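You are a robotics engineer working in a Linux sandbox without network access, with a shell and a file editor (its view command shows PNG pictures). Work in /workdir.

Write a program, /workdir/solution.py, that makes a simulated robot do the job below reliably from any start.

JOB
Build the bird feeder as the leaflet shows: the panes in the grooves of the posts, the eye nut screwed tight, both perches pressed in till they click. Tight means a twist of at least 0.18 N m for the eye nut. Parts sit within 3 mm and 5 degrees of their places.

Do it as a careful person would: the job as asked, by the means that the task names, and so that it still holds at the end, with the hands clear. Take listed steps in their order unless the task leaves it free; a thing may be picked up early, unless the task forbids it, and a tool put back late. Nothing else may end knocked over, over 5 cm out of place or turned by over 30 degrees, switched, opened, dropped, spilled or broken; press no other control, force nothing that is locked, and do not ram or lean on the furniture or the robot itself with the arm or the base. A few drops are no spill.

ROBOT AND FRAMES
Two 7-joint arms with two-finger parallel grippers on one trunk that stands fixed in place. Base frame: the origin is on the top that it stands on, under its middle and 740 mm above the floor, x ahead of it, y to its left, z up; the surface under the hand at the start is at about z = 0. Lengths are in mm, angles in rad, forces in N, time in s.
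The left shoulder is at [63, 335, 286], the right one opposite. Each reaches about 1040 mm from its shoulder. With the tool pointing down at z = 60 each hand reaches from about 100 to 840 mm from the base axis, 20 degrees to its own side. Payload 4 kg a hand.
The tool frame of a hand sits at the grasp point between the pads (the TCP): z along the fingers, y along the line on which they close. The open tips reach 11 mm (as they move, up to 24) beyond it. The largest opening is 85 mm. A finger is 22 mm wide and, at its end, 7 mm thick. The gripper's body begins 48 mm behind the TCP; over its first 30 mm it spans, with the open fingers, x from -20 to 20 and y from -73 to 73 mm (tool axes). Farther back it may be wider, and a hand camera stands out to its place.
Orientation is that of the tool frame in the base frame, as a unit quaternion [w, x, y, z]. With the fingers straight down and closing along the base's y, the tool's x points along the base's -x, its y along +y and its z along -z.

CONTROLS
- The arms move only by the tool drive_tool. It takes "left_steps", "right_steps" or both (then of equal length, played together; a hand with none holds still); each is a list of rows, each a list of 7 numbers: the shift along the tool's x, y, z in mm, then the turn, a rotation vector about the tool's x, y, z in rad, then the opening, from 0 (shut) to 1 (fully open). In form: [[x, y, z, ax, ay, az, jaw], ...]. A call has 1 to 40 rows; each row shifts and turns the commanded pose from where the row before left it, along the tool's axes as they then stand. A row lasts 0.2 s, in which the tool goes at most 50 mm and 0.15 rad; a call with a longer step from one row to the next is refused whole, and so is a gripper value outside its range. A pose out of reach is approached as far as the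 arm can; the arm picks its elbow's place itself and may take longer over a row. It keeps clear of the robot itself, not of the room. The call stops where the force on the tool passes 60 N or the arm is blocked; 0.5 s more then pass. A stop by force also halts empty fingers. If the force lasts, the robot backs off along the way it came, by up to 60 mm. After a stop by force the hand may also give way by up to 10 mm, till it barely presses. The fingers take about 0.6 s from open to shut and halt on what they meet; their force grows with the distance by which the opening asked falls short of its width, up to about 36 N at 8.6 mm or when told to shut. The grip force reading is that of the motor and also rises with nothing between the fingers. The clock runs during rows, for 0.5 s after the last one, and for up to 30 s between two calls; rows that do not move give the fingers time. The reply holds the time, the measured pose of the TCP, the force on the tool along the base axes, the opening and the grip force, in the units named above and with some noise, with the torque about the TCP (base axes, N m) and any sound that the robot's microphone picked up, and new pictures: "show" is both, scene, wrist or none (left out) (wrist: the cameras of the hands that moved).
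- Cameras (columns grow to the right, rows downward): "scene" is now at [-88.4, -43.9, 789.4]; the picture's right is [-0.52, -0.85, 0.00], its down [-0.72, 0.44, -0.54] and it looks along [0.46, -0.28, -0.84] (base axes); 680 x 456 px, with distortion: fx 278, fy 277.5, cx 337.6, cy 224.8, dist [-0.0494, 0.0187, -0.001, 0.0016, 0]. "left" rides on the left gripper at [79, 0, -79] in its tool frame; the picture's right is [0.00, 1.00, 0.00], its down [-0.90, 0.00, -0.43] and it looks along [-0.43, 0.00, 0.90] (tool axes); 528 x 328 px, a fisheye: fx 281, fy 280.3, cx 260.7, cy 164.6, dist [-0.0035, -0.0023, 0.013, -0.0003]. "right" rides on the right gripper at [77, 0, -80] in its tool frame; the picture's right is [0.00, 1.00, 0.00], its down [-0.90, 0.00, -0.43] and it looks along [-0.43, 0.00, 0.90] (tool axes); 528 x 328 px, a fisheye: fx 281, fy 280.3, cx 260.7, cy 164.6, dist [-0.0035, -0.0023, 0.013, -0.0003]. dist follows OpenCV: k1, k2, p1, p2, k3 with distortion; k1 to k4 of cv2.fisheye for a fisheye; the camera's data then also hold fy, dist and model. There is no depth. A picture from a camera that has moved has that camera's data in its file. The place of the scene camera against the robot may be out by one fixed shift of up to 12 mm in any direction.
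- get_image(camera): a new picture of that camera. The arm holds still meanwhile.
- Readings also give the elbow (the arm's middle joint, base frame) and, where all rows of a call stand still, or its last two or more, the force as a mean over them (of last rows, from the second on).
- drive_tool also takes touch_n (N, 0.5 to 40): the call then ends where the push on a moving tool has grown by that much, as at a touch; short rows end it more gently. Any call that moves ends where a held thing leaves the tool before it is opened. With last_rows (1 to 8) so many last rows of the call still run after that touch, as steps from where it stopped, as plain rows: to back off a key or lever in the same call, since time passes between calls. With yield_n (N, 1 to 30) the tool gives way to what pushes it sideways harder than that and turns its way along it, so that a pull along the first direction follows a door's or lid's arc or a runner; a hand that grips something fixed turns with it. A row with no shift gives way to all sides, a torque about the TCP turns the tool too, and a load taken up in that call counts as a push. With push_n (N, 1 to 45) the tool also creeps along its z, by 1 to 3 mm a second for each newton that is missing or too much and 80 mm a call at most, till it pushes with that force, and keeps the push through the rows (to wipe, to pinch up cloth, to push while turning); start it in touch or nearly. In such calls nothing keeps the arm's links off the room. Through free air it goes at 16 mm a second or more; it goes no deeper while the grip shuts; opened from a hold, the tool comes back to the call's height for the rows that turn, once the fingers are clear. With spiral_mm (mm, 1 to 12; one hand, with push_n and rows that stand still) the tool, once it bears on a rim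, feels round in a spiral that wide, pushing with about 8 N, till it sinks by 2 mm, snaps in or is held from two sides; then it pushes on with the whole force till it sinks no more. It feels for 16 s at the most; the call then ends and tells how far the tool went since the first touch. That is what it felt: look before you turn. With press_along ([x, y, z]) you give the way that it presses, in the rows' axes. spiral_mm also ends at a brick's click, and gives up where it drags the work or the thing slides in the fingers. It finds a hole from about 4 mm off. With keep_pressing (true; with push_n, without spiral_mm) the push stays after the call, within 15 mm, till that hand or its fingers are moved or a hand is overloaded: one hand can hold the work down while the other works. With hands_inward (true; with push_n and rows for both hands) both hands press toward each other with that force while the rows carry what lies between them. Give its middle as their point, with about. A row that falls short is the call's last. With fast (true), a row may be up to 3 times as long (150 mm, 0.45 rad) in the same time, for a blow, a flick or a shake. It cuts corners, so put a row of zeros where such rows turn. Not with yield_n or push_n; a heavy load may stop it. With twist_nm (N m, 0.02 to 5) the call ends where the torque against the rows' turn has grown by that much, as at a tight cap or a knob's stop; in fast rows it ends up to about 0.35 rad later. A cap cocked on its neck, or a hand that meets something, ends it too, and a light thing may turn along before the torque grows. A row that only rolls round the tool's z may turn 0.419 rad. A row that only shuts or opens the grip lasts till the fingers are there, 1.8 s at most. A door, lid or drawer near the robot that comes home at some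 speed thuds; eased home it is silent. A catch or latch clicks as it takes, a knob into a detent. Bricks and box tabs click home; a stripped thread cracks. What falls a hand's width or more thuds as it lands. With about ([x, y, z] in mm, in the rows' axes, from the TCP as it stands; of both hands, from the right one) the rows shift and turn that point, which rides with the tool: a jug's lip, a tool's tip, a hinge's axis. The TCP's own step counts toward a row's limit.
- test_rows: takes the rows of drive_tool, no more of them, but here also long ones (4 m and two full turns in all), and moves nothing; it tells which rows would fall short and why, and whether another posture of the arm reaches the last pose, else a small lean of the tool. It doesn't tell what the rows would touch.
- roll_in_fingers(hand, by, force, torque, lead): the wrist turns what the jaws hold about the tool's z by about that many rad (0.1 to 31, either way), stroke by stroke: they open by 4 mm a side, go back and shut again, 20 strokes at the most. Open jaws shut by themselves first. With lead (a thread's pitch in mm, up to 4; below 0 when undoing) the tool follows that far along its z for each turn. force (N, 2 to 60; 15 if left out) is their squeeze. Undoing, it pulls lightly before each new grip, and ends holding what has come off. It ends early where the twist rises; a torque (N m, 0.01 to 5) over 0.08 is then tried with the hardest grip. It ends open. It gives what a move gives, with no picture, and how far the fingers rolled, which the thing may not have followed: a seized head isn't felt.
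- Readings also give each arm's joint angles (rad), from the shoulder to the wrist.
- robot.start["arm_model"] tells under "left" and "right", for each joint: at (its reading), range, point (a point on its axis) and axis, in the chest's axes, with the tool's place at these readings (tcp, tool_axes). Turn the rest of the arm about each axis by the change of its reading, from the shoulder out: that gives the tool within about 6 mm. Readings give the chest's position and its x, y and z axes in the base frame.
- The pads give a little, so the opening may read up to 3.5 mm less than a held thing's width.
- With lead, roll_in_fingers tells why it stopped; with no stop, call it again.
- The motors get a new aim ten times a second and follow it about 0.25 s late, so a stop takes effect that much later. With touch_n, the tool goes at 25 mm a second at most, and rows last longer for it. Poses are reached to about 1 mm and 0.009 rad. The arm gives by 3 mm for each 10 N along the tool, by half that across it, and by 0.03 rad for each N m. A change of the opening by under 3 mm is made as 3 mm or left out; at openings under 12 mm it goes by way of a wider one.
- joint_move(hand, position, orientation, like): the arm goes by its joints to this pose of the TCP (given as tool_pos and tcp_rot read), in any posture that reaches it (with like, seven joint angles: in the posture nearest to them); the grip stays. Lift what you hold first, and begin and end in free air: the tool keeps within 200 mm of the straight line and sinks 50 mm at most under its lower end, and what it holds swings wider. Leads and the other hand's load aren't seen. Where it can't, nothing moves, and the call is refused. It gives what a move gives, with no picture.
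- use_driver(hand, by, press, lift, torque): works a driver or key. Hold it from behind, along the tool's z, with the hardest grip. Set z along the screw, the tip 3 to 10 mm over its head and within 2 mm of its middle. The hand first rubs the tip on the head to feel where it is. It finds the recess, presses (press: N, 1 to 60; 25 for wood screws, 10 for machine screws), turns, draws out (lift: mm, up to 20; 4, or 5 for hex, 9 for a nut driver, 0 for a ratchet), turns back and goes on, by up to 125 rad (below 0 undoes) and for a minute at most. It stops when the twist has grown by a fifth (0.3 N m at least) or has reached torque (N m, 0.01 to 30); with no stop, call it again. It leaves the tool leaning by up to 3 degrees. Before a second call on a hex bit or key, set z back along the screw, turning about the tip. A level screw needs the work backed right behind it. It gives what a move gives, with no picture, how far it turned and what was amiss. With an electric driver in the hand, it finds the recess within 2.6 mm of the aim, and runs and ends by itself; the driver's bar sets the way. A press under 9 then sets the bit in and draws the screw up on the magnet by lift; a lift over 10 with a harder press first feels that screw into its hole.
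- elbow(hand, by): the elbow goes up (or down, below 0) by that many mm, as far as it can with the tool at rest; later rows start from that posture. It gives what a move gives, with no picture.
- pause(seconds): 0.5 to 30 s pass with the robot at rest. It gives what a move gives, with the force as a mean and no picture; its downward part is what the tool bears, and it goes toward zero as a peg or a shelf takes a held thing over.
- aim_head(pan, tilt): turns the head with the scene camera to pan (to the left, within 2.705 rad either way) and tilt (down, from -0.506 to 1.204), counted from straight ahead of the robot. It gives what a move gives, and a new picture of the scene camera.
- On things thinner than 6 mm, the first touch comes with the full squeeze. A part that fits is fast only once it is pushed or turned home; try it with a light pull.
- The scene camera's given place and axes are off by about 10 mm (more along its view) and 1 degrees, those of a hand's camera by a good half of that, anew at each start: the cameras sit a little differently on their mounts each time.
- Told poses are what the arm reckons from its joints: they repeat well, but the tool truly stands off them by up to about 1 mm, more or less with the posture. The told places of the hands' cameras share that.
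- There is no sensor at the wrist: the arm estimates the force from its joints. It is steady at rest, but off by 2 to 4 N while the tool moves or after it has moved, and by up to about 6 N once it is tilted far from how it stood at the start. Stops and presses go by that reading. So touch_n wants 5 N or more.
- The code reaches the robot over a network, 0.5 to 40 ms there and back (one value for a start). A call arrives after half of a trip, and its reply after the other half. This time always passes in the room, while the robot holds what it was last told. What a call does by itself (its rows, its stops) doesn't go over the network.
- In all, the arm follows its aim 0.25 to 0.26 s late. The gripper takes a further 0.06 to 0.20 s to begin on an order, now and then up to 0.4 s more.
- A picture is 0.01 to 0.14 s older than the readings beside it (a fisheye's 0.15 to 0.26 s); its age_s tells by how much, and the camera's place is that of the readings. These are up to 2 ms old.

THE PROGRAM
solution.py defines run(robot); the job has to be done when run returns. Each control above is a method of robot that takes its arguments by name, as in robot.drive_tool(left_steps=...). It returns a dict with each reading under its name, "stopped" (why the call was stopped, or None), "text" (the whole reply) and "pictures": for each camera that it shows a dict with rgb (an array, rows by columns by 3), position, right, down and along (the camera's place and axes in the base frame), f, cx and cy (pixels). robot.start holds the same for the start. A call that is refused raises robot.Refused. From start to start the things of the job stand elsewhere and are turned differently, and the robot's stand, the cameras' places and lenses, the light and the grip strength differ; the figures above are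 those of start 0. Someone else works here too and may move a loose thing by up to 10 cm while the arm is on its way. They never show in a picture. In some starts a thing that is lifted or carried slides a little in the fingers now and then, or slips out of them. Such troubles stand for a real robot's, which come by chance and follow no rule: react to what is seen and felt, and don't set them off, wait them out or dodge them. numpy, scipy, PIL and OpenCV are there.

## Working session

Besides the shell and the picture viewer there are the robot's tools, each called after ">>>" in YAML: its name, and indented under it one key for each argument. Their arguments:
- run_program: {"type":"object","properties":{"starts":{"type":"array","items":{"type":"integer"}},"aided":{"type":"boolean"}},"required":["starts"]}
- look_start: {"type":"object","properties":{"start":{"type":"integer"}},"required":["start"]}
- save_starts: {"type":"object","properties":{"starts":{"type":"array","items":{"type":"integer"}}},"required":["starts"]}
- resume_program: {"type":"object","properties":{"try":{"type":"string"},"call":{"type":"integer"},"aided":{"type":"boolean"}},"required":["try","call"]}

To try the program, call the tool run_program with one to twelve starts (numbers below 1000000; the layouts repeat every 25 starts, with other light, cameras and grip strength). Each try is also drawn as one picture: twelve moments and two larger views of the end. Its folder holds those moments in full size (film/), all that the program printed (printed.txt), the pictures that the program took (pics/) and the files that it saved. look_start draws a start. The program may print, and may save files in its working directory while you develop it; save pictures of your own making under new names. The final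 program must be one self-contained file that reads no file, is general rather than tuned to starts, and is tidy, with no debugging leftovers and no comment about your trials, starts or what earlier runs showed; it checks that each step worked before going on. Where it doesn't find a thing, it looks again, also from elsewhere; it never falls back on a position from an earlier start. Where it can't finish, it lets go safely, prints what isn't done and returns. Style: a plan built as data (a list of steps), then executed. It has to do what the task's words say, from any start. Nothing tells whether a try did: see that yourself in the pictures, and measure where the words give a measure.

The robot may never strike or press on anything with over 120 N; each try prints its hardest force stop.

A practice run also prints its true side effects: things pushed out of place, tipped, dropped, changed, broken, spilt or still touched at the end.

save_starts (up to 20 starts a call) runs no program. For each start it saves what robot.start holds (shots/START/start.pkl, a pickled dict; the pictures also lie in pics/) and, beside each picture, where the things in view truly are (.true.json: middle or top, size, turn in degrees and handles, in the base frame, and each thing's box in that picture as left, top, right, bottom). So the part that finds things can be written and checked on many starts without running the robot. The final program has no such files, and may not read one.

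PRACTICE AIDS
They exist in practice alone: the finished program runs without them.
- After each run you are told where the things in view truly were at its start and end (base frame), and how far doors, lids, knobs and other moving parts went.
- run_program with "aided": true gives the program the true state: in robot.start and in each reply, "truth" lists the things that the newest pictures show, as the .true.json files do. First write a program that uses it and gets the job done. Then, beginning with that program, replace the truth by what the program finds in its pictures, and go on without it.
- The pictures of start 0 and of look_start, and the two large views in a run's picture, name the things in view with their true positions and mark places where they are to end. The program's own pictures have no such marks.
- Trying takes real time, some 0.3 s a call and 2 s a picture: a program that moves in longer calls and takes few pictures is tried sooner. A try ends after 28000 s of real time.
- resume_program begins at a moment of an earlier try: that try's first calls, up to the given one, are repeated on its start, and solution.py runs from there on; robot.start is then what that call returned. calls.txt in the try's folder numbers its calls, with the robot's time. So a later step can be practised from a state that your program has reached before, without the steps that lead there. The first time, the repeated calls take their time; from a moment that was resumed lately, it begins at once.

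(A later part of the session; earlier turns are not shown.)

```bash
cd /workdir; cat src/10_geometry.py src/20_parts.py src/25_kinds.py
```

```text
"""Builds the bird feeder of the leaflet, guided by the hand cameras and by touch.

Lengths are in mm. A pose is a 4 x 4 matrix; angles given to helpers are in degrees.
"""
import itertools
from copy import copy
from dataclasses import dataclass, replace

import cv2
import numpy as np
from scipy.optimize import least_squares
from scipy.spatial import ConvexHull, cKDTree
from scipy.spatial.transform import Rotation


# ---------------------------------------------------------------- poses

def shift(x=0.0, y=0.0, z=0.0):
    pose = np.eye(4)
    pose[:3, 3] = x, y, z
    return pose


def turn(axis, degrees):
    pose = np.eye(4)
    pose[:3, :3] = Rotation.from_euler(axis, degrees, degrees=True).as_matrix()
    return pose


def twist(step):
    """The pose of a shift (mm) and a rotation vector (rad)."""
    pose = shift(*step[:3])
    pose[:3, :3] = cv2.Rodrigues(np.array(step[3:6], float))[0]
    return pose


def untwist(pose):
    return np.r_[pose[:3, 3], Rotation.from_matrix(pose[:3, :3]).as_rotvec()]


def inv(pose):
    out = np.eye(4)
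    out[:3, :3] = pose[:3, :3].T
    out[:3, 3] = -pose[:3, 3] @ pose[:3, :3]
    return out


def apply(pose, points):
    return np.asarray(points, float) @ pose[:3, :3].T + pose[:3, 3]


def unit(vectors):
    return vectors / (np.linalg.norm(vectors, axis=-1, keepdims=True) + 1e-12)


def wrap(degrees, period=360.0):
    return (degrees + period / 2) % period - period / 2


def heading(vector):
    return np.degrees(np.arctan2(vector[1], vector[0]))


def angle_between(a, b):
    return np.degrees(np.arccos(np.clip(unit(a) @ unit(b), -1, 1)))


def swing(a, b, degrees=None):
    """The turn from one direction towards another: all the way, or by so much."""
    axis = unit(np.cross(a, b + (1e-6, 0, 0)))
    return twist(np.r_[0, 0, 0, axis * np.radians(angle_between(a, b) if degrees is None else degrees)])


def blend(a, b, share):
    """The pose part of the way from a to b: straight in place, even in turn."""
    pose = a @ twist(np.r_[0, 0, 0, share * untwist(inv(a) @ b)[3:]])
    pose[:3, 3] = a[:3, 3] + share * (b[:3, 3] - a[:3, 3])
    return pose


def raised(pose, by):
    return shift(z=by) @ pose


def levelled(pose):
    """The pose set flat on the table."""
    return shift(*pose[:2, 3]) @ turn("z", heading(pose[:3, 0]))


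def some(rows, count):
    """So many of the rows, spread evenly."""
    return rows[np.unique(np.linspace(0, len(rows) - 1, count).astype(int))]


DOWN = turn("y", 180)
UP = np.array([0.0, 0.0, 1.0])
SIDES = (-1, 1)


# ---------------------------------------------------------------- shapes

def block(x, y, z):
    return np.array(list(itertools.product(x, y, z)), float)


def square(half, z):
    return np.array([(half, half, z), (-half, half, z), (-half, -half, z), (half, -half, z)], float)


def circle(radius, z, count=16):
    a = np.arange(count) * 2 * np.pi / count
    return np.c_[radius * np.cos(a), radius * np.sin(a), np.full(count, float(z))]


class Shape:
    """Convex solids, which hide and collide, and marks: points on lines that show in a picture.

    A mark with a radius lies on the middle line of a round bar and stands for one side of its outline.
    The skin is points on the solids, the core is points inside them.
    """

    def __init__(self, colours=(), spacing=3.0):
        self.colours, self.spacing = colours, spacing
        self.solids, self.balls = [], []
        self.skin, self.core = np.zeros((0, 3)), np.zeros((0, 3))
        self.low, self.high = np.zeros(3), np.zeros(3)
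        self.marks = np.zeros((0, 9))

    def solid(self, *corners, skin=7.0):
        corners = np.vstack(corners)
        hull = ConvexHull(corners)
        _, first = np.unique(hull.equations.round(4), axis=0, return_index=True)
        self.solids.append(hull.equations[first])
        middle = (corners.min(0) + corners.max(0)) / 2
        self.balls.append((middle, np.linalg.norm(corners - middle, axis=1).max()))
        points = []
        for a, b, c in corners[hull.simplices]:
            n = int(max(map(np.linalg.norm, (a - b, b - c, c - a))) / skin) + 1
            i, j = np.triu_indices(n + 1)
            points.append(a + np.outer(i, b - a) / n + np.outer(j - i, c - a) / n)
        points = np.vstack([corners] + points)
        _, first = np.unique(np.round(points / (0.8 * skin)), axis=0, return_index=True)
        self.skin = np.vstack([self.skin, corners, points[first]])
        self.core = np.vstack([self.core, middle + 0.7 * (points[first] - middle)])
        self.low, self.high = self.skin.min(0), self.skin.max(0)
        return self

    def _mark(self, points, tangents, radii, taper=0.0):
        for side in SIDES if np.any(radii) else (0,):
            label = self.marks[-1, 8] + 1 if len(self.marks) else 0
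            ones = np.ones((len(points), 1))
            rows = np.c_[points, ones * tangents, side * radii * ones[:, 0], ones * (taper, label)]
            self.marks = np.vstack([self.marks, rows])
        return self

    def line(self, a, b, radius=0.0, taper=0.0):
        a, b = np.array(a, float), np.array(b, float)
        length = np.linalg.norm(b - a)
        n = int(np.clip(length / self.spacing + 0.3, 1, 12 + length / (3 * self.spacing)))
        margin = min(0.5, 1.2 / length)
        shares = margin + (1 - 2 * margin) * (np.arange(n) + 0.5) / n
        return self._mark(a + np.outer(shares, b - a), unit(b - a), radius - taper * length * shares, taper)

    def loop(self, corners):
        for a, b in zip(corners, np.roll(corners, -1, axis=0)):
            self.line(a, b)
        return self

    def ring(self, radius, pose, thickness=0.0, count=24):
        points = circle(radius, 0, count)
        return self._mark(apply(pose, points), unit(np.cross(UP, points)) @ pose[:3, :3].T, thickness)

    def prism(self, low, high):
        """A solid between two outlines, with all its edges marked."""
        self.solid(low, high).loop(low).loop(high)
        for a, b in zip(low, high):
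            self.line(a, b)
        return self

    def box(self, x, y, z):
        corners = block(x, y, z)
        return self.prism(corners[[0, 2, 6, 4]], corners[[1, 3, 7, 5]])

    def add(self, other, pose):
        """Takes in a shape that stands at a pose in this one's frame."""
        self.colours = list({*self.colours, *other.colours})
        self.skin, self.core = np.vstack([self.skin, apply(pose, other.skin)]), np.vstack([self.core, apply(pose, other.core)])
        self.low, self.high = self.skin.min(0), self.skin.max(0)
        self.solids += [planes @ inv(pose) for planes in other.solids]
        self.balls += [(apply(pose, middle), radius) for middle, radius in other.balls]
        points, tangents, rest = np.split(other.marks, [3, 6], axis=1)
        labels = (0, 0, self.marks[:, 8].max(initial=-1) + 1)
        self.marks = np.vstack([self.marks, np.c_[apply(pose, points), tangents @ pose[:3, :3].T, rest + labels]])
        return self

    def distance(self, points, within=40.0):
        """How far the nearest of the points is from the solids; it never tells too much."""
        best = within
        for planes, (middle, radius) in zip(self.solids, self.balls):
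            near = points[np.sum((points - middle) ** 2, axis=1) < (radius + max(best, 0)) ** 2]
            if len(near):
                best = min(best, (near @ planes[:, :3].T + planes[:, 3]).max(1).min())
        return best

    def gap(self, other, pose, within=40.0):
        """The room between this shape and another one that stands at a pose in its frame."""
        for a, b, where in ((self, other, pose), (other, self, inv(pose))):
            points = apply(where, b.skin)
            points = points[np.all((points > a.low - abs(within)) & (points < a.high + abs(within)), axis=1)]
            if not len(points):
                break
            within = a.distance(points, within)
        return within

    def cast(self, eye, ways, grow=0.0):
        """How far rays from the eye go till they meet the solids, grown by so much, and the face that they meet."""
        depth, face = np.full(len(ways), np.inf), np.zeros(len(ways), int)
        for number, (planes, (middle, radius)) in enumerate(zip(self.solids, self.balls)):
            along = ways @ (middle - eye)
            near = np.flatnonzero(np.sum((middle - eye) ** 2) - along ** 2 < (radius + 2 * abs(grow)) ** 2)
            if len(near):
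                rate = ways[near] @ planes[:, :3].T
                rate[np.abs(rate) < 1e-9] = 1e-9
                cut = (grow - planes[:, :3] @ eye - planes[:, 3]) / rate
                entries = np.where(rate < 0, cut, 0)
                enter = entries.max(1)
                hit = (0 < enter) & (enter < np.where(rate > 0, cut, np.inf).min(1).clip(None, depth[near]))
                depth[near[hit]], face[near[hit]] = enter[hit], 100 * number + entries[hit].argmax(1)
        return depth, face

    def hides(self, eye, points, grow):
        return self.cast(eye, unit(points - eye), grow)[0] < np.linalg.norm(points - eye, axis=1)


# ---------------------------------------------------------------- the kit

DECK, RAIL_TOP, WALL_TOP, ROD_TOP, ROD_RADIUS = 18.0, 33.0, 30.0, 201.0, 3.0
SOCKET_AT, SOCKET_HALF = 46.0, 6.0
NOTCH_AT, NOTCH_HALF, NOTCH_FLOOR, RAIL_AT, RAIL_OUT, WALL_OUT = 108.0, 5.3, 22.0, 70.0, 75.0, 83.0
POST_LENGTH, POST_HALF, TENON, TENON_HALF = 131.0, 8.95, 16.0, 5.7
GROOVE_HALF, GROOVE_DEPTH, SILL = 2.0, 4.0, 12.0
PANE_HALF, PANE_HEIGHT, PANE_THICK = 40.5, 100.0, 3.0
CONE_RADIUS, CONE_RIM, CONE_SKIRT, CONE_HEIGHT, NECK_RADIUS, BORE = 29.9, 3.0, 22.0, 40.0, 8.8, 4.2
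ROOF_HALF, ROOF_RIM, ROOF_EAVE, RIM_OUT, RIM_IN = 82.0, 6.0, 12.0, 61.8, 57.5
KNOB_FOOT, KNOB_HALF, ROOF_HEIGHT = 46.0, 17.0, 68.0
NUT_RADIUS, NUT_BASE, NUT_NECK = 9.8, 8.2, 14.0
EYE_AT, EYE_RADIUS, EYE_WIRE, EYE_ACROSS = 25.1, 10.8, 2.6, 28.0
EYE = shift(z=EYE_AT) @ turn("x", 90)
PERCH_HALF, PERCH_RADIUS = 82.0, 5.0
BOARD_X, BOARD_Y, BOARD_TOP = 149.7, 134.6, 8.0
RACK_AT, RACK_HALF, RACK_LONG, RACK_TOP, RACK_PITCH = 105.0, 16.0, 119.8, 25.8, 65.0
SLOTS_NEAR, SLOTS_FAR, SLOTS_APART, SLOT_HALF, BAR_HALF, BAR_OUT, BAR_TOP = -100.0, 0.0, 62.0, 2.2, 35.0, 10.1, 23.8

# A colour is red and blue against green, as logarithms counted from those of the table, and their scatter.
TABLE_WOOD, RED_WOOD, PALE_WOOD = (0.0, 0.0, 0.04), (0.155, 0.09, 0.075), (-0.14, 0.11, 0.05)
CREAM, GREEN, BRASS = (-0.27, 0.33, 0.04), (-0.71, 0.16, 0.12), (-0.09, -0.26, 0.12)
GLASS, GLASS_OVER_WOOD = (-0.38, 0.37, 0.1), (-0.09, 0.26, 0.06)
BURNT_OUT = (-1.0, 1.0, 0.04)       # stands for any pale thing in too much light


def floor_shape():
    """The rod stands on the origin; the rails run along x."""
    shape = Shape([RED_WOOD], 4.0)
    inner, outer = NOTCH_AT - NOTCH_HALF, NOTCH_AT + NOTCH_HALF
    shape.solid(block((-75, 75), (-65, 65), (0, DECK)), skin=12)
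    shape.solid(circle(ROD_RADIUS, DECK, 8), circle(ROD_RADIUS, ROD_TOP, 8), skin=4)
    shape.line((0, 0, ROD_TOP - 20), (0, 0, ROD_TOP - 2), ROD_RADIUS)
    for side in SIDES:
        y = (side * (RAIL_AT - 5), side * (RAIL_AT + 5))
        shape.solid(block((-122, 122), y, (0, NOTCH_FLOOR)))
        shape.solid(block((side * 75, side * 83), (-65, 65), (0, WALL_TOP)))
        for x in ((-122, -outer), (-inner, inner), (outer, 122)):
            shape.solid(block(x, y, (NOTCH_FLOOR - 1, RAIL_TOP)))
            shape.loop(block(x, y, (RAIL_TOP,))[[0, 1, 3, 2]])
        for x in (75, 83):
            shape.line((side * x, -62, WALL_TOP), (side * x, 62, WALL_TOP))
        for other in SIDES:
            shape.loop(square(SOCKET_HALF, DECK) + (side * SOCKET_AT, other * SOCKET_AT, 0))
    return shape


def post_shape():
    """The foot of the tenon is the origin; the grooves face +x and +y."""
    shape = Shape([RED_WOOD], 3.0)
    h, g, deep, sill = POST_HALF, GROOVE_HALF, POST_HALF - GROOVE_DEPTH, TENON + SILL
    shape.solid(square(h, TENON), square(h, POST_LENGTH)).solid(square(4, 0), square(TENON_HALF, 3), square(TENON_HALF, TENON + 1))
    outline = [(-h, -h), (h, -h), (h, -g), (deep, -g), (deep, g), (h, g),
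               (h, h), (g, h), (g, deep), (-g, deep), (-g, h), (-h, h)]
    shape.loop(np.array([(x, y, POST_LENGTH) for x, y in outline])).loop(square(h, TENON)).loop(square(TENON_HALF, 3))
    for x, y in outline:
        if h in (abs(x), abs(y)):
            shape.line((x, y, TENON if abs(x) == abs(y) else sill), (x, y, POST_LENGTH))
    return shape.line((h, -g, sill), (h, g, sill)).line((-g, h, sill), (g, h, sill))


def pane_shape():
    """The middle of the lower edge is the origin; y is across the glass. The corners are cut off."""
    shape = Shape([GLASS, GLASS_OVER_WOOD, BURNT_OUT], 4.0)
    w, t = PANE_HALF, PANE_THICK / 2
    ends = block((2 - w, w - 2), (-t, t), (0, PANE_HEIGHT))
    shape.solid(ends, block((-w, w), (-t, t), (3, PANE_HEIGHT - 3))).loop(ends[[0, 2, 6, 4]]).loop(ends[[1, 3, 7, 5]])
    for x, y in itertools.product(SIDES, SIDES):
        shape.line((x * w, y * t, 3), (x * w, y * t, PANE_HEIGHT - 3))
    return shape


def cone_shape():
    shape = Shape([GREEN], 2.5)
    shape.solid(circle(CONE_RADIUS, 0), circle(CONE_RADIUS, CONE_RIM), circle(NECK_RADIUS, CONE_SKIRT))
    shape.solid(circle(NECK_RADIUS, CONE_SKIRT - 1), circle(NECK_RADIUS, CONE_HEIGHT))
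    shape.ring(CONE_RADIUS, shift(), count=48).ring(CONE_RADIUS, shift(z=CONE_RIM), count=48)
    shape.ring(NECK_RADIUS, shift(z=CONE_SKIRT)).ring(NECK_RADIUS - 0.5, shift(z=CONE_HEIGHT))
    shape.line((0, 0, CONE_RIM), (0, 0, CONE_SKIRT), CONE_RADIUS, (CONE_RADIUS - NECK_RADIUS) / (CONE_SKIRT - CONE_RIM))
    return shape.line((0, 0, CONE_SKIRT), (0, 0, CONE_HEIGHT), NECK_RADIUS).ring(BORE, shift(z=CONE_HEIGHT), count=16)


def roof_shape():
    """A rim under the eaves goes round the posts."""
    shape = Shape([GREEN], 5.0)
    under, eave, foot = square(ROOF_HALF, ROOF_RIM), square(ROOF_HALF, ROOF_EAVE), square(KNOB_HALF, KNOB_FOOT)
    shape.solid(under, eave, foot).solid(square(RIM_OUT, 0), square(RIM_OUT, ROOF_RIM + 1), skin=12)
    shape.loop(under).loop(eave).loop(square(RIM_OUT, 0)).loop(square(RIM_IN, 0))
    shape.prism(foot, square(KNOB_HALF, ROOF_HEIGHT - 2)).ring(3.4, shift(z=ROOF_HEIGHT), count=12)
    for a, b in zip(eave, foot):
        shape.line(a, b)
    return shape


def nut_shape():
    """The eye stands in the plane of x and z."""
    shape = Shape([BRASS], 2.0)
    shape.solid(circle(NUT_RADIUS, 0), circle(NUT_RADIUS, NUT_BASE), circle(6, NUT_NECK))
    middles = apply(EYE, circle(EYE_RADIUS, 0, 8))
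    for a, b in zip(middles, np.roll(middles, 1, axis=0)):
        bead = block((-1, 1), (-2.2, 2.2), (-1, 1))
        shape.solid(a + bead, b + bead)
    shape.ring(EYE_RADIUS, EYE, EYE_WIRE, 32).ring(NUT_RADIUS, shift()).ring(NUT_RADIUS, shift(z=NUT_BASE))
    return shape.line((0, 0, 0), (0, 0, NUT_BASE), NUT_RADIUS)


def board_shape(*colours):
    corners = block((-BOARD_X, BOARD_X), (-BOARD_Y, BOARD_Y), (0, BOARD_TOP))
    return Shape([CREAM, BURNT_OUT, *colours], 5.0).solid(corners, skin=18).loop(corners[[1, 3, 7, 5]])


def stand_on(shape, x, y, top):
    """Adds a block to a board, with the edges of its top marked."""
    corners = block(x, y, (BOARD_TOP - 1, top))
    return shape.solid(corners).loop(corners[[1, 3, 7, 5]])


def rack_holes():
    return [(RACK_AT, RACK_PITCH * k) for k in (-1.5, -0.5, 0.5, 1.5)]


def pane_slots():
    return list(itertools.product((SLOTS_NEAR, SLOTS_FAR), (-SLOTS_APART, SLOTS_APART)))


def rack_shape():
    """The board with the rack of posts and the slots for the panes."""
    shape = stand_on(board_shape(PALE_WOOD), (RACK_AT - RACK_HALF, RACK_AT + RACK_HALF), (-RACK_LONG, RACK_LONG), RACK_TOP)
    for x, y in rack_holes():
        shape.loop(square(SOCKET_HALF, RACK_TOP) + (x, y, 0))
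    for (x, y), side in itertools.product(pane_slots(), SIDES):
        stand_on(shape, (x + side * SLOT_HALF, x + side * BAR_OUT), (y - BAR_HALF, y + BAR_HALF), BAR_TOP)
    return shape


def perch_shape():
    """It lies along x, about the origin."""
    shape = Shape([PALE_WOOD, BURNT_OUT], 3.0)
    ends = [shift(x=side * PERCH_HALF) @ turn("y", 90) for side in SIDES]
    shape.solid(*(apply(end, circle(PERCH_RADIUS, 0, 12)) for end in ends), skin=5)
    for end in ends:
        shape.ring(PERCH_RADIUS, end, count=14)
    return shape.line((-PERCH_HALF, 0, 0), (PERCH_HALF, 0, 0), PERCH_RADIUS)


def fingertip(gap):
    """How far the tips reach beyond the grasp point at this opening."""
    return np.sqrt(57.2 ** 2 - (gap / 2 - 4.9) ** 2) - 32.4


def hand_shape(gap):
    """The gripper with its camera and the wrist, in the tool frame."""
    shape = Shape()
    half, tip = gap / 2, fingertip(gap)
    knuckle = (62 + 0.3 * gap - 0.0027 * gap ** 2, -64 - 0.27 * gap)
    for s in SIDES:
        shape.solid(block((-11, 11), (s * half, s * (half + 7)), (tip - 38, tip)), skin=4)
        shape.solid(block((-8, 8), (s * (half + 6), s * (half + 13.5)), (tip - 42, tip - 7)), skin=4)
        heel = [(half + 1, tip - 39), (half + 27, tip - 42), (half + 32, tip - 47)]
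        shape.solid([(x, s * y, z) for x in (-14, 14) for y, z in
                     heel + [knuckle, (knuckle[0] - 4, knuckle[1] - 7), (34, -93), (8, -76)]])
        shape.solid([(x, s * y, z) for x in (-20, 20) for y, z in
                     [(half + 1, tip - 41), (half + 15, tip - 43), (20, -80), (7, -76)]])
    shape.solid(block((-20, 20), (-25, 25), (-48,)), block((-20, 20), (-42, 42), (-80, -102)))
    shape.solid(circle(39, -100, 12), circle(47, -190, 12), circle(47, -340, 12), skin=11)
    shape.solid([(x, y, z) for y in (-16, 16) for x, z in ((68, -94), (90, -83), (99, -104), (77, -115))])
    shape.solid([(x, y, z) for y in (-7, 7) for x, z in ((36, -118), (36, -126), (72, -103), (74, -110))])
    shape.solid(block((35, 74), (-47, 47), (-140, -167)), skin=10)
    return shape.solid(block((-62, -36), (-20, 20), (-83, -118)), skin=10)


FLOOR, POST, PANE = floor_shape(), post_shape(), pane_shape()
CONE, ROOF, NUT, PERCH = cone_shape(), roof_shape(), nut_shape(), perch_shape()
RACK, BOARD = rack_shape(), board_shape()

TABLE_EDGE = 725.0

# Room that is kept for the leaflet on its stand, and for the basket and the tray beside it.
LEAFLET, FURNITURE = Shape([CREAM, GLASS, TABLE_WOOD]), Shape([CREAM, GLASS, TABLE_WOOD])
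LEAFLET.solid(block((-225, -175), (-275, 275), (0, 275)), block((1,), (-275, 275), (0, 5)), skin=25)
FURNITURE.solid(block((120, 415), (-845, -657), (0, 100)), skin=25).solid(block((130, 425), (250, 380), (0, 48)), skin=25)
LEAFLET_FOOT = Shape(spacing=4.0).line((0, -150, 3.5), (0, 150, 3.5))
HANDS = {}


def hand(gap):
    gap = int(np.clip(round(gap / 2) * 2, 0, 86))
    if gap not in HANDS:
        HANDS[gap] = hand_shape(gap)
    return HANDS[gap]


# ---------------------------------------------------------------- how each part is held and where it belongs

def spins(count, axis="z"):
    return [turn(axis, 360 * k / count) for k in range(count)]


def upended(height):
    return shift(z=height) @ turn("y", 180)


@dataclass(eq=False)
class Grip:
    pose: np.ndarray        # of the tool, on the part
    width: float            # between the pads
    opening: float          # of the fingers on their way in and out
    feel: bool = False      # the fingertips go down till they touch what the part lies on


def hold(place, yaw=0.0, lean=0.0, reach=0.0):
    """The tool's pose on a part. It leans towards its camera, and the place lies so far beyond the TCP."""
    return shift(*place) @ turn("z", yaw) @ turn("y", -lean) @ DOWN @ shift(z=-reach)


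def reach_for(width, depth, slant):
    """The reach at which slanting fingers end so far under a place."""
    slant = np.radians(slant)
    return fingertip(width) - (depth - 11 * abs(np.sin(slant))) / np.cos(slant)


def by_corner(width, depth, slant):
    """The shift of the tool that puts the lower corners of slanting pads on a place, ending so far under it."""
    sine, cosine = abs(np.sin(np.radians(slant))), np.cos(np.radians(slant))
    aside = max(11 - depth / (sine + cosine), 0) * np.clip(slant / 19, -1, 1)
    return shift(aside, 0, (depth - (11 - abs(aside)) * sine) / cosine - fingertip(width))


def lying_grips(heights, yaws, leans, width, opening, depth, feel=False, dip=0.0):
    """Grips for a part that lies on its side with its head dipping by so much, with the camera either way."""
    return [Grip(hold((0, 0, z), yaw, side * lean) @ by_corner(width, depth, side * (90 - lean + dip)), width, opening, feel)
            for lean, side, z, yaw in itertools.product(leans, SIDES, heights, yaws)]


def rim_grips(*ways):
    """Grips on the faces of a pane, each given as the lean and the x and z at which the fingertips end."""
    return [Grip(hold((side * x, 0, z), 0, side * lean, fingertip(PANE_THICK)), PANE_THICK, 16)
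            for lean, x, z in ways for side in SIDES]


def bar_grips(leans, places, depths):
    """Grips across a perch."""
    return [Grip(hold((x, 0, 0), lean=lean) @ by_corner(2 * PERCH_RADIUS, depth, -lean), 2 * PERCH_RADIUS, 20)
            for lean, x, depth in itertools.product(leans, places, depths)]


@dataclass(eq=False)
class Kind:
    name: str
    shape: Shape
    turns: list             # turns that leave it as it was
    round_about: tuple = (0, 0, 0)  # the axis about which no turn of it shows
    twins: list = ()        # turns that leave it nearly as it was
    lies: list = ()         # ways in which it can come to rest, the best first
    topples: float = 50.0   # from how far off the best of them it falls into it
    grips: list = ()        # the best first; a thing with none is not lifted
    spare_grips: list = ()  # these only serve to stand it up again
    handles: list = ()      # places by which it can be dragged
    seats: list = ()        # poses in the floor's frame
    seat_turns: list = ()   # if given, it is set in only in these of its turns
    play: tuple = (2.5, 2.5, 2.5, 4, 4, 4)  # how far off a seat it may be, along and about its own axes
    entry: float = 0.0      # how far above its seat it begins to engage
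    gropes: tuple = (0, 0)  # if a spiral would drag the work, it is tried so far aside instead
    slides: float = 0.0     # from how far above its seat it slides home by itself
    slender: bool = False   # the hand's own camera does not show well enough how it is held
    hands: tuple = ("right", "left")


QUARTERS, UPRIGHT, PRONE = (180, 270, 0, 90), np.eye(4), turn("x", 90)
ROOF_AT, ROOF_TOP, NUT_AT = 127.0, 195.0, 197.0

FLOORS = Kind("floor", FLOOR, spins(2))
RACKS = Kind("board with the rack", RACK, spins(1), twins=spins(2)[1:])
BOARDS = Kind("plain board", BOARD, spins(2))
LEAFLETS = Kind("leaflet", LEAFLET, spins(1))
CONES = Kind(
    "seed cone", CONE, spins(24), round_about=(0, 0, 1), lies=[UPRIGHT, turn("x", 118), turn("x", 118)],
    grips=[Grip(hold((0, 0, 39.5), lean=45, reach=12), 2 * NECK_RADIUS, 34)],
    spare_grips=[Grip(hold((0, 0, 39.5), lean=lean, reach=12), 2 * NECK_RADIUS, 34) for lean in (0, -35)]
    + lying_grips([33], [0], (100, 85, 115, 70), 2 * NECK_RADIUS, 28, 7, dip=29)
    + lying_grips([CONE_RIM / 2], [0], (105, 90, 120, 75, 140, 160), 2 * CONE_RADIUS, 72, 12, dip=29),
    handles=[(0, 0, 25)],
    seats=[shift(z=DECK)], play=(2.5, 2.5, 2.5, 4, 4, 180), entry=ROD_TOP - DECK, slides=120)
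POSTS = Kind(
    "post", POST, spins(1), twins=spins(4)[1:] + [upended(POST_LENGTH) @ spin for spin in spins(4)],
    lies=[PRONE, PRONE, UPRIGHT],
    grips=[Grip(hold((0, 0, 123), yaw), 2 * POST_HALF, 34) for yaw in QUARTERS]
    + lying_grips((121, 104, 84), QUARTERS, (45, 60, 75, 90), 2 * POST_HALF, 28, 6.5),
    spare_grips=lying_grips((64, 44, 24), QUARTERS, (90, 65, 115, 45, 135), 2 * POST_HALF, 28, 6.5)
    + lying_grips((121, 96, 74), QUARTERS, (115, 135), 2 * POST_HALF, 28, 6.5)
    + lying_grips((24,), QUARTERS, (160,), 2 * POST_HALF, 28, 12)
    + lying_grips((70, 95, 45, 121, 24), [yaw for yaw in range(0, 360, 22) if 10 < yaw % 90 < 80], (90, 60, 120),
                  2 * POST_HALF, 30, 2),
    handles=[(0, 0, z) for z in (65, 25, 105)],
    seats=[spin @ shift(-SOCKET_AT, -SOCKET_AT, DECK - TENON) for spin in spins(4)], entry=TENON,
    slender=True, hands=("right",))
PANES = Kind(
    "pane", PANE, spins(2) + [upended(PANE_HEIGHT) @ spin for spin in spins(2)], lies=[PRONE, PRONE, UPRIGHT],
    grips=[Grip(hold((x, 0, 110)), PANE_THICK, 22) for x in (-22, 22)]
    + rim_grips((0, 0, 86), (30, -20, 84), (30, 10, 86), (55, -22, 84))
    + lying_grips((80, 62), [90], (60, 75, 90), 2 * PANE_HALF, 85, 0.5, feel=True),
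    spare_grips=lying_grips((50, 70, 85), [90], (90, 70, 110), 2 * PANE_HALF, 85, 0.5, feel=True)
    + rim_grips(*itertools.product((90, 55, 125), [-26], (50, 82)))
    + lying_grips((50, 80), (79, 101), (90, 65, 115), 2 * PANE_HALF - 1, 85, 8, feel=True),
    handles=[(x, 0, z) for x in (0, -28, 28) for z in (50, 12, 88)],
    seats=[spin @ shift(0, -SOCKET_AT, DECK + SILL) for spin in spins(4)], seat_turns=spins(2),
    entry=POST_LENGTH - TENON - SILL, gropes=(0, 0.6), slides=65, slender=True, hands=("right",))
ROOFS = Kind(
    "roof", ROOF, spins(4), lies=[UPRIGHT, UPRIGHT, turn("x", 140)],
    grips=[Grip(hold((0, 0, 72)), 2 * KNOB_HALF, 52)],
    spare_grips=[Grip(hold((0, 0, 57), lean=lean, reach=reach_for(2 * KNOB_HALF, 9, lean)), 2 * KNOB_HALF, 52) for lean in (25, -25)]
    + [Grip(shift(x, ROOF_HALF - 14, 12) @ turn("x", 80) @ turn("z", yaw) @ shift(z=-fingertip(13)), 13, 30)
       for x in (0, 35, -35) for yaw in (0, 180)],
    handles=circle(70, 10, 4), seats=[shift(z=ROOF_AT)], seat_turns=spins(2), entry=ROD_TOP - ROOF_AT)
NUTS = Kind(
    "eye nut", NUT, spins(2), lies=[UPRIGHT, turn("x", 105), turn("y", 82)], topples=12.0,
    grips=[Grip(hold((0, 0, 40)), 2 * EYE_WIRE, 38)],
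    spare_grips=lying_grips([EYE_AT + 4], [0], (45, 60, 82), 2 * EYE_WIRE, 20, 9, dip=-8)
    + lying_grips([EYE_AT], [90], (65, 55, 75), EYE_ACROSS, 37, 2.5, feel=True, dip=14)
    + lying_grips([NUT_BASE / 2], [90], (104, 76, 132, 58, 150), 2 * NUT_RADIUS, 29, 6, dip=14)
    + lying_grips([NUT_BASE / 2], range(0, 180, 15), (104, 76, 132, 58, 150), 2 * NUT_RADIUS, 27, 3, dip=14),
    handles=[(x, 0, EYE_AT + 1) for x in (0, -4, 4, -9, 9)],
    seats=[shift(z=NUT_AT) @ turn("z", 120)], seat_turns=spins(1), play=(2.5, 2.5, 7, 6, 6, 180),
    entry=ROD_TOP - NUT_AT, gropes=(1.5, 0.4))
PERCHES = Kind(
    "perch", PERCH, [a @ b for a in spins(2) for b in spins(24, "x")], round_about=(1, 0, 0), lies=[UPRIGHT],
    grips=bar_grips((0, -42, -55, 42, 55, -30, 30), (0, 15, -15, 30, -30), (7, 3)),
    spare_grips=bar_grips((0, 25, -25, 50, -50, 75, -75), (50, -50, 72, -72), (3,)),
    handles=[(x, 0, 0) for x in (0, -40, 40, -70, 70)],
    seats=[spin @ shift(NOTCH_AT, 0, NOTCH_FLOOR + PERCH_RADIUS) @ turn("z", 90) for spin in spins(2)],
    play=(2.0, 3.5, 3.5, 180, 4, 4), entry=11.0, slides=6.0, hands=("left", "right"))
```

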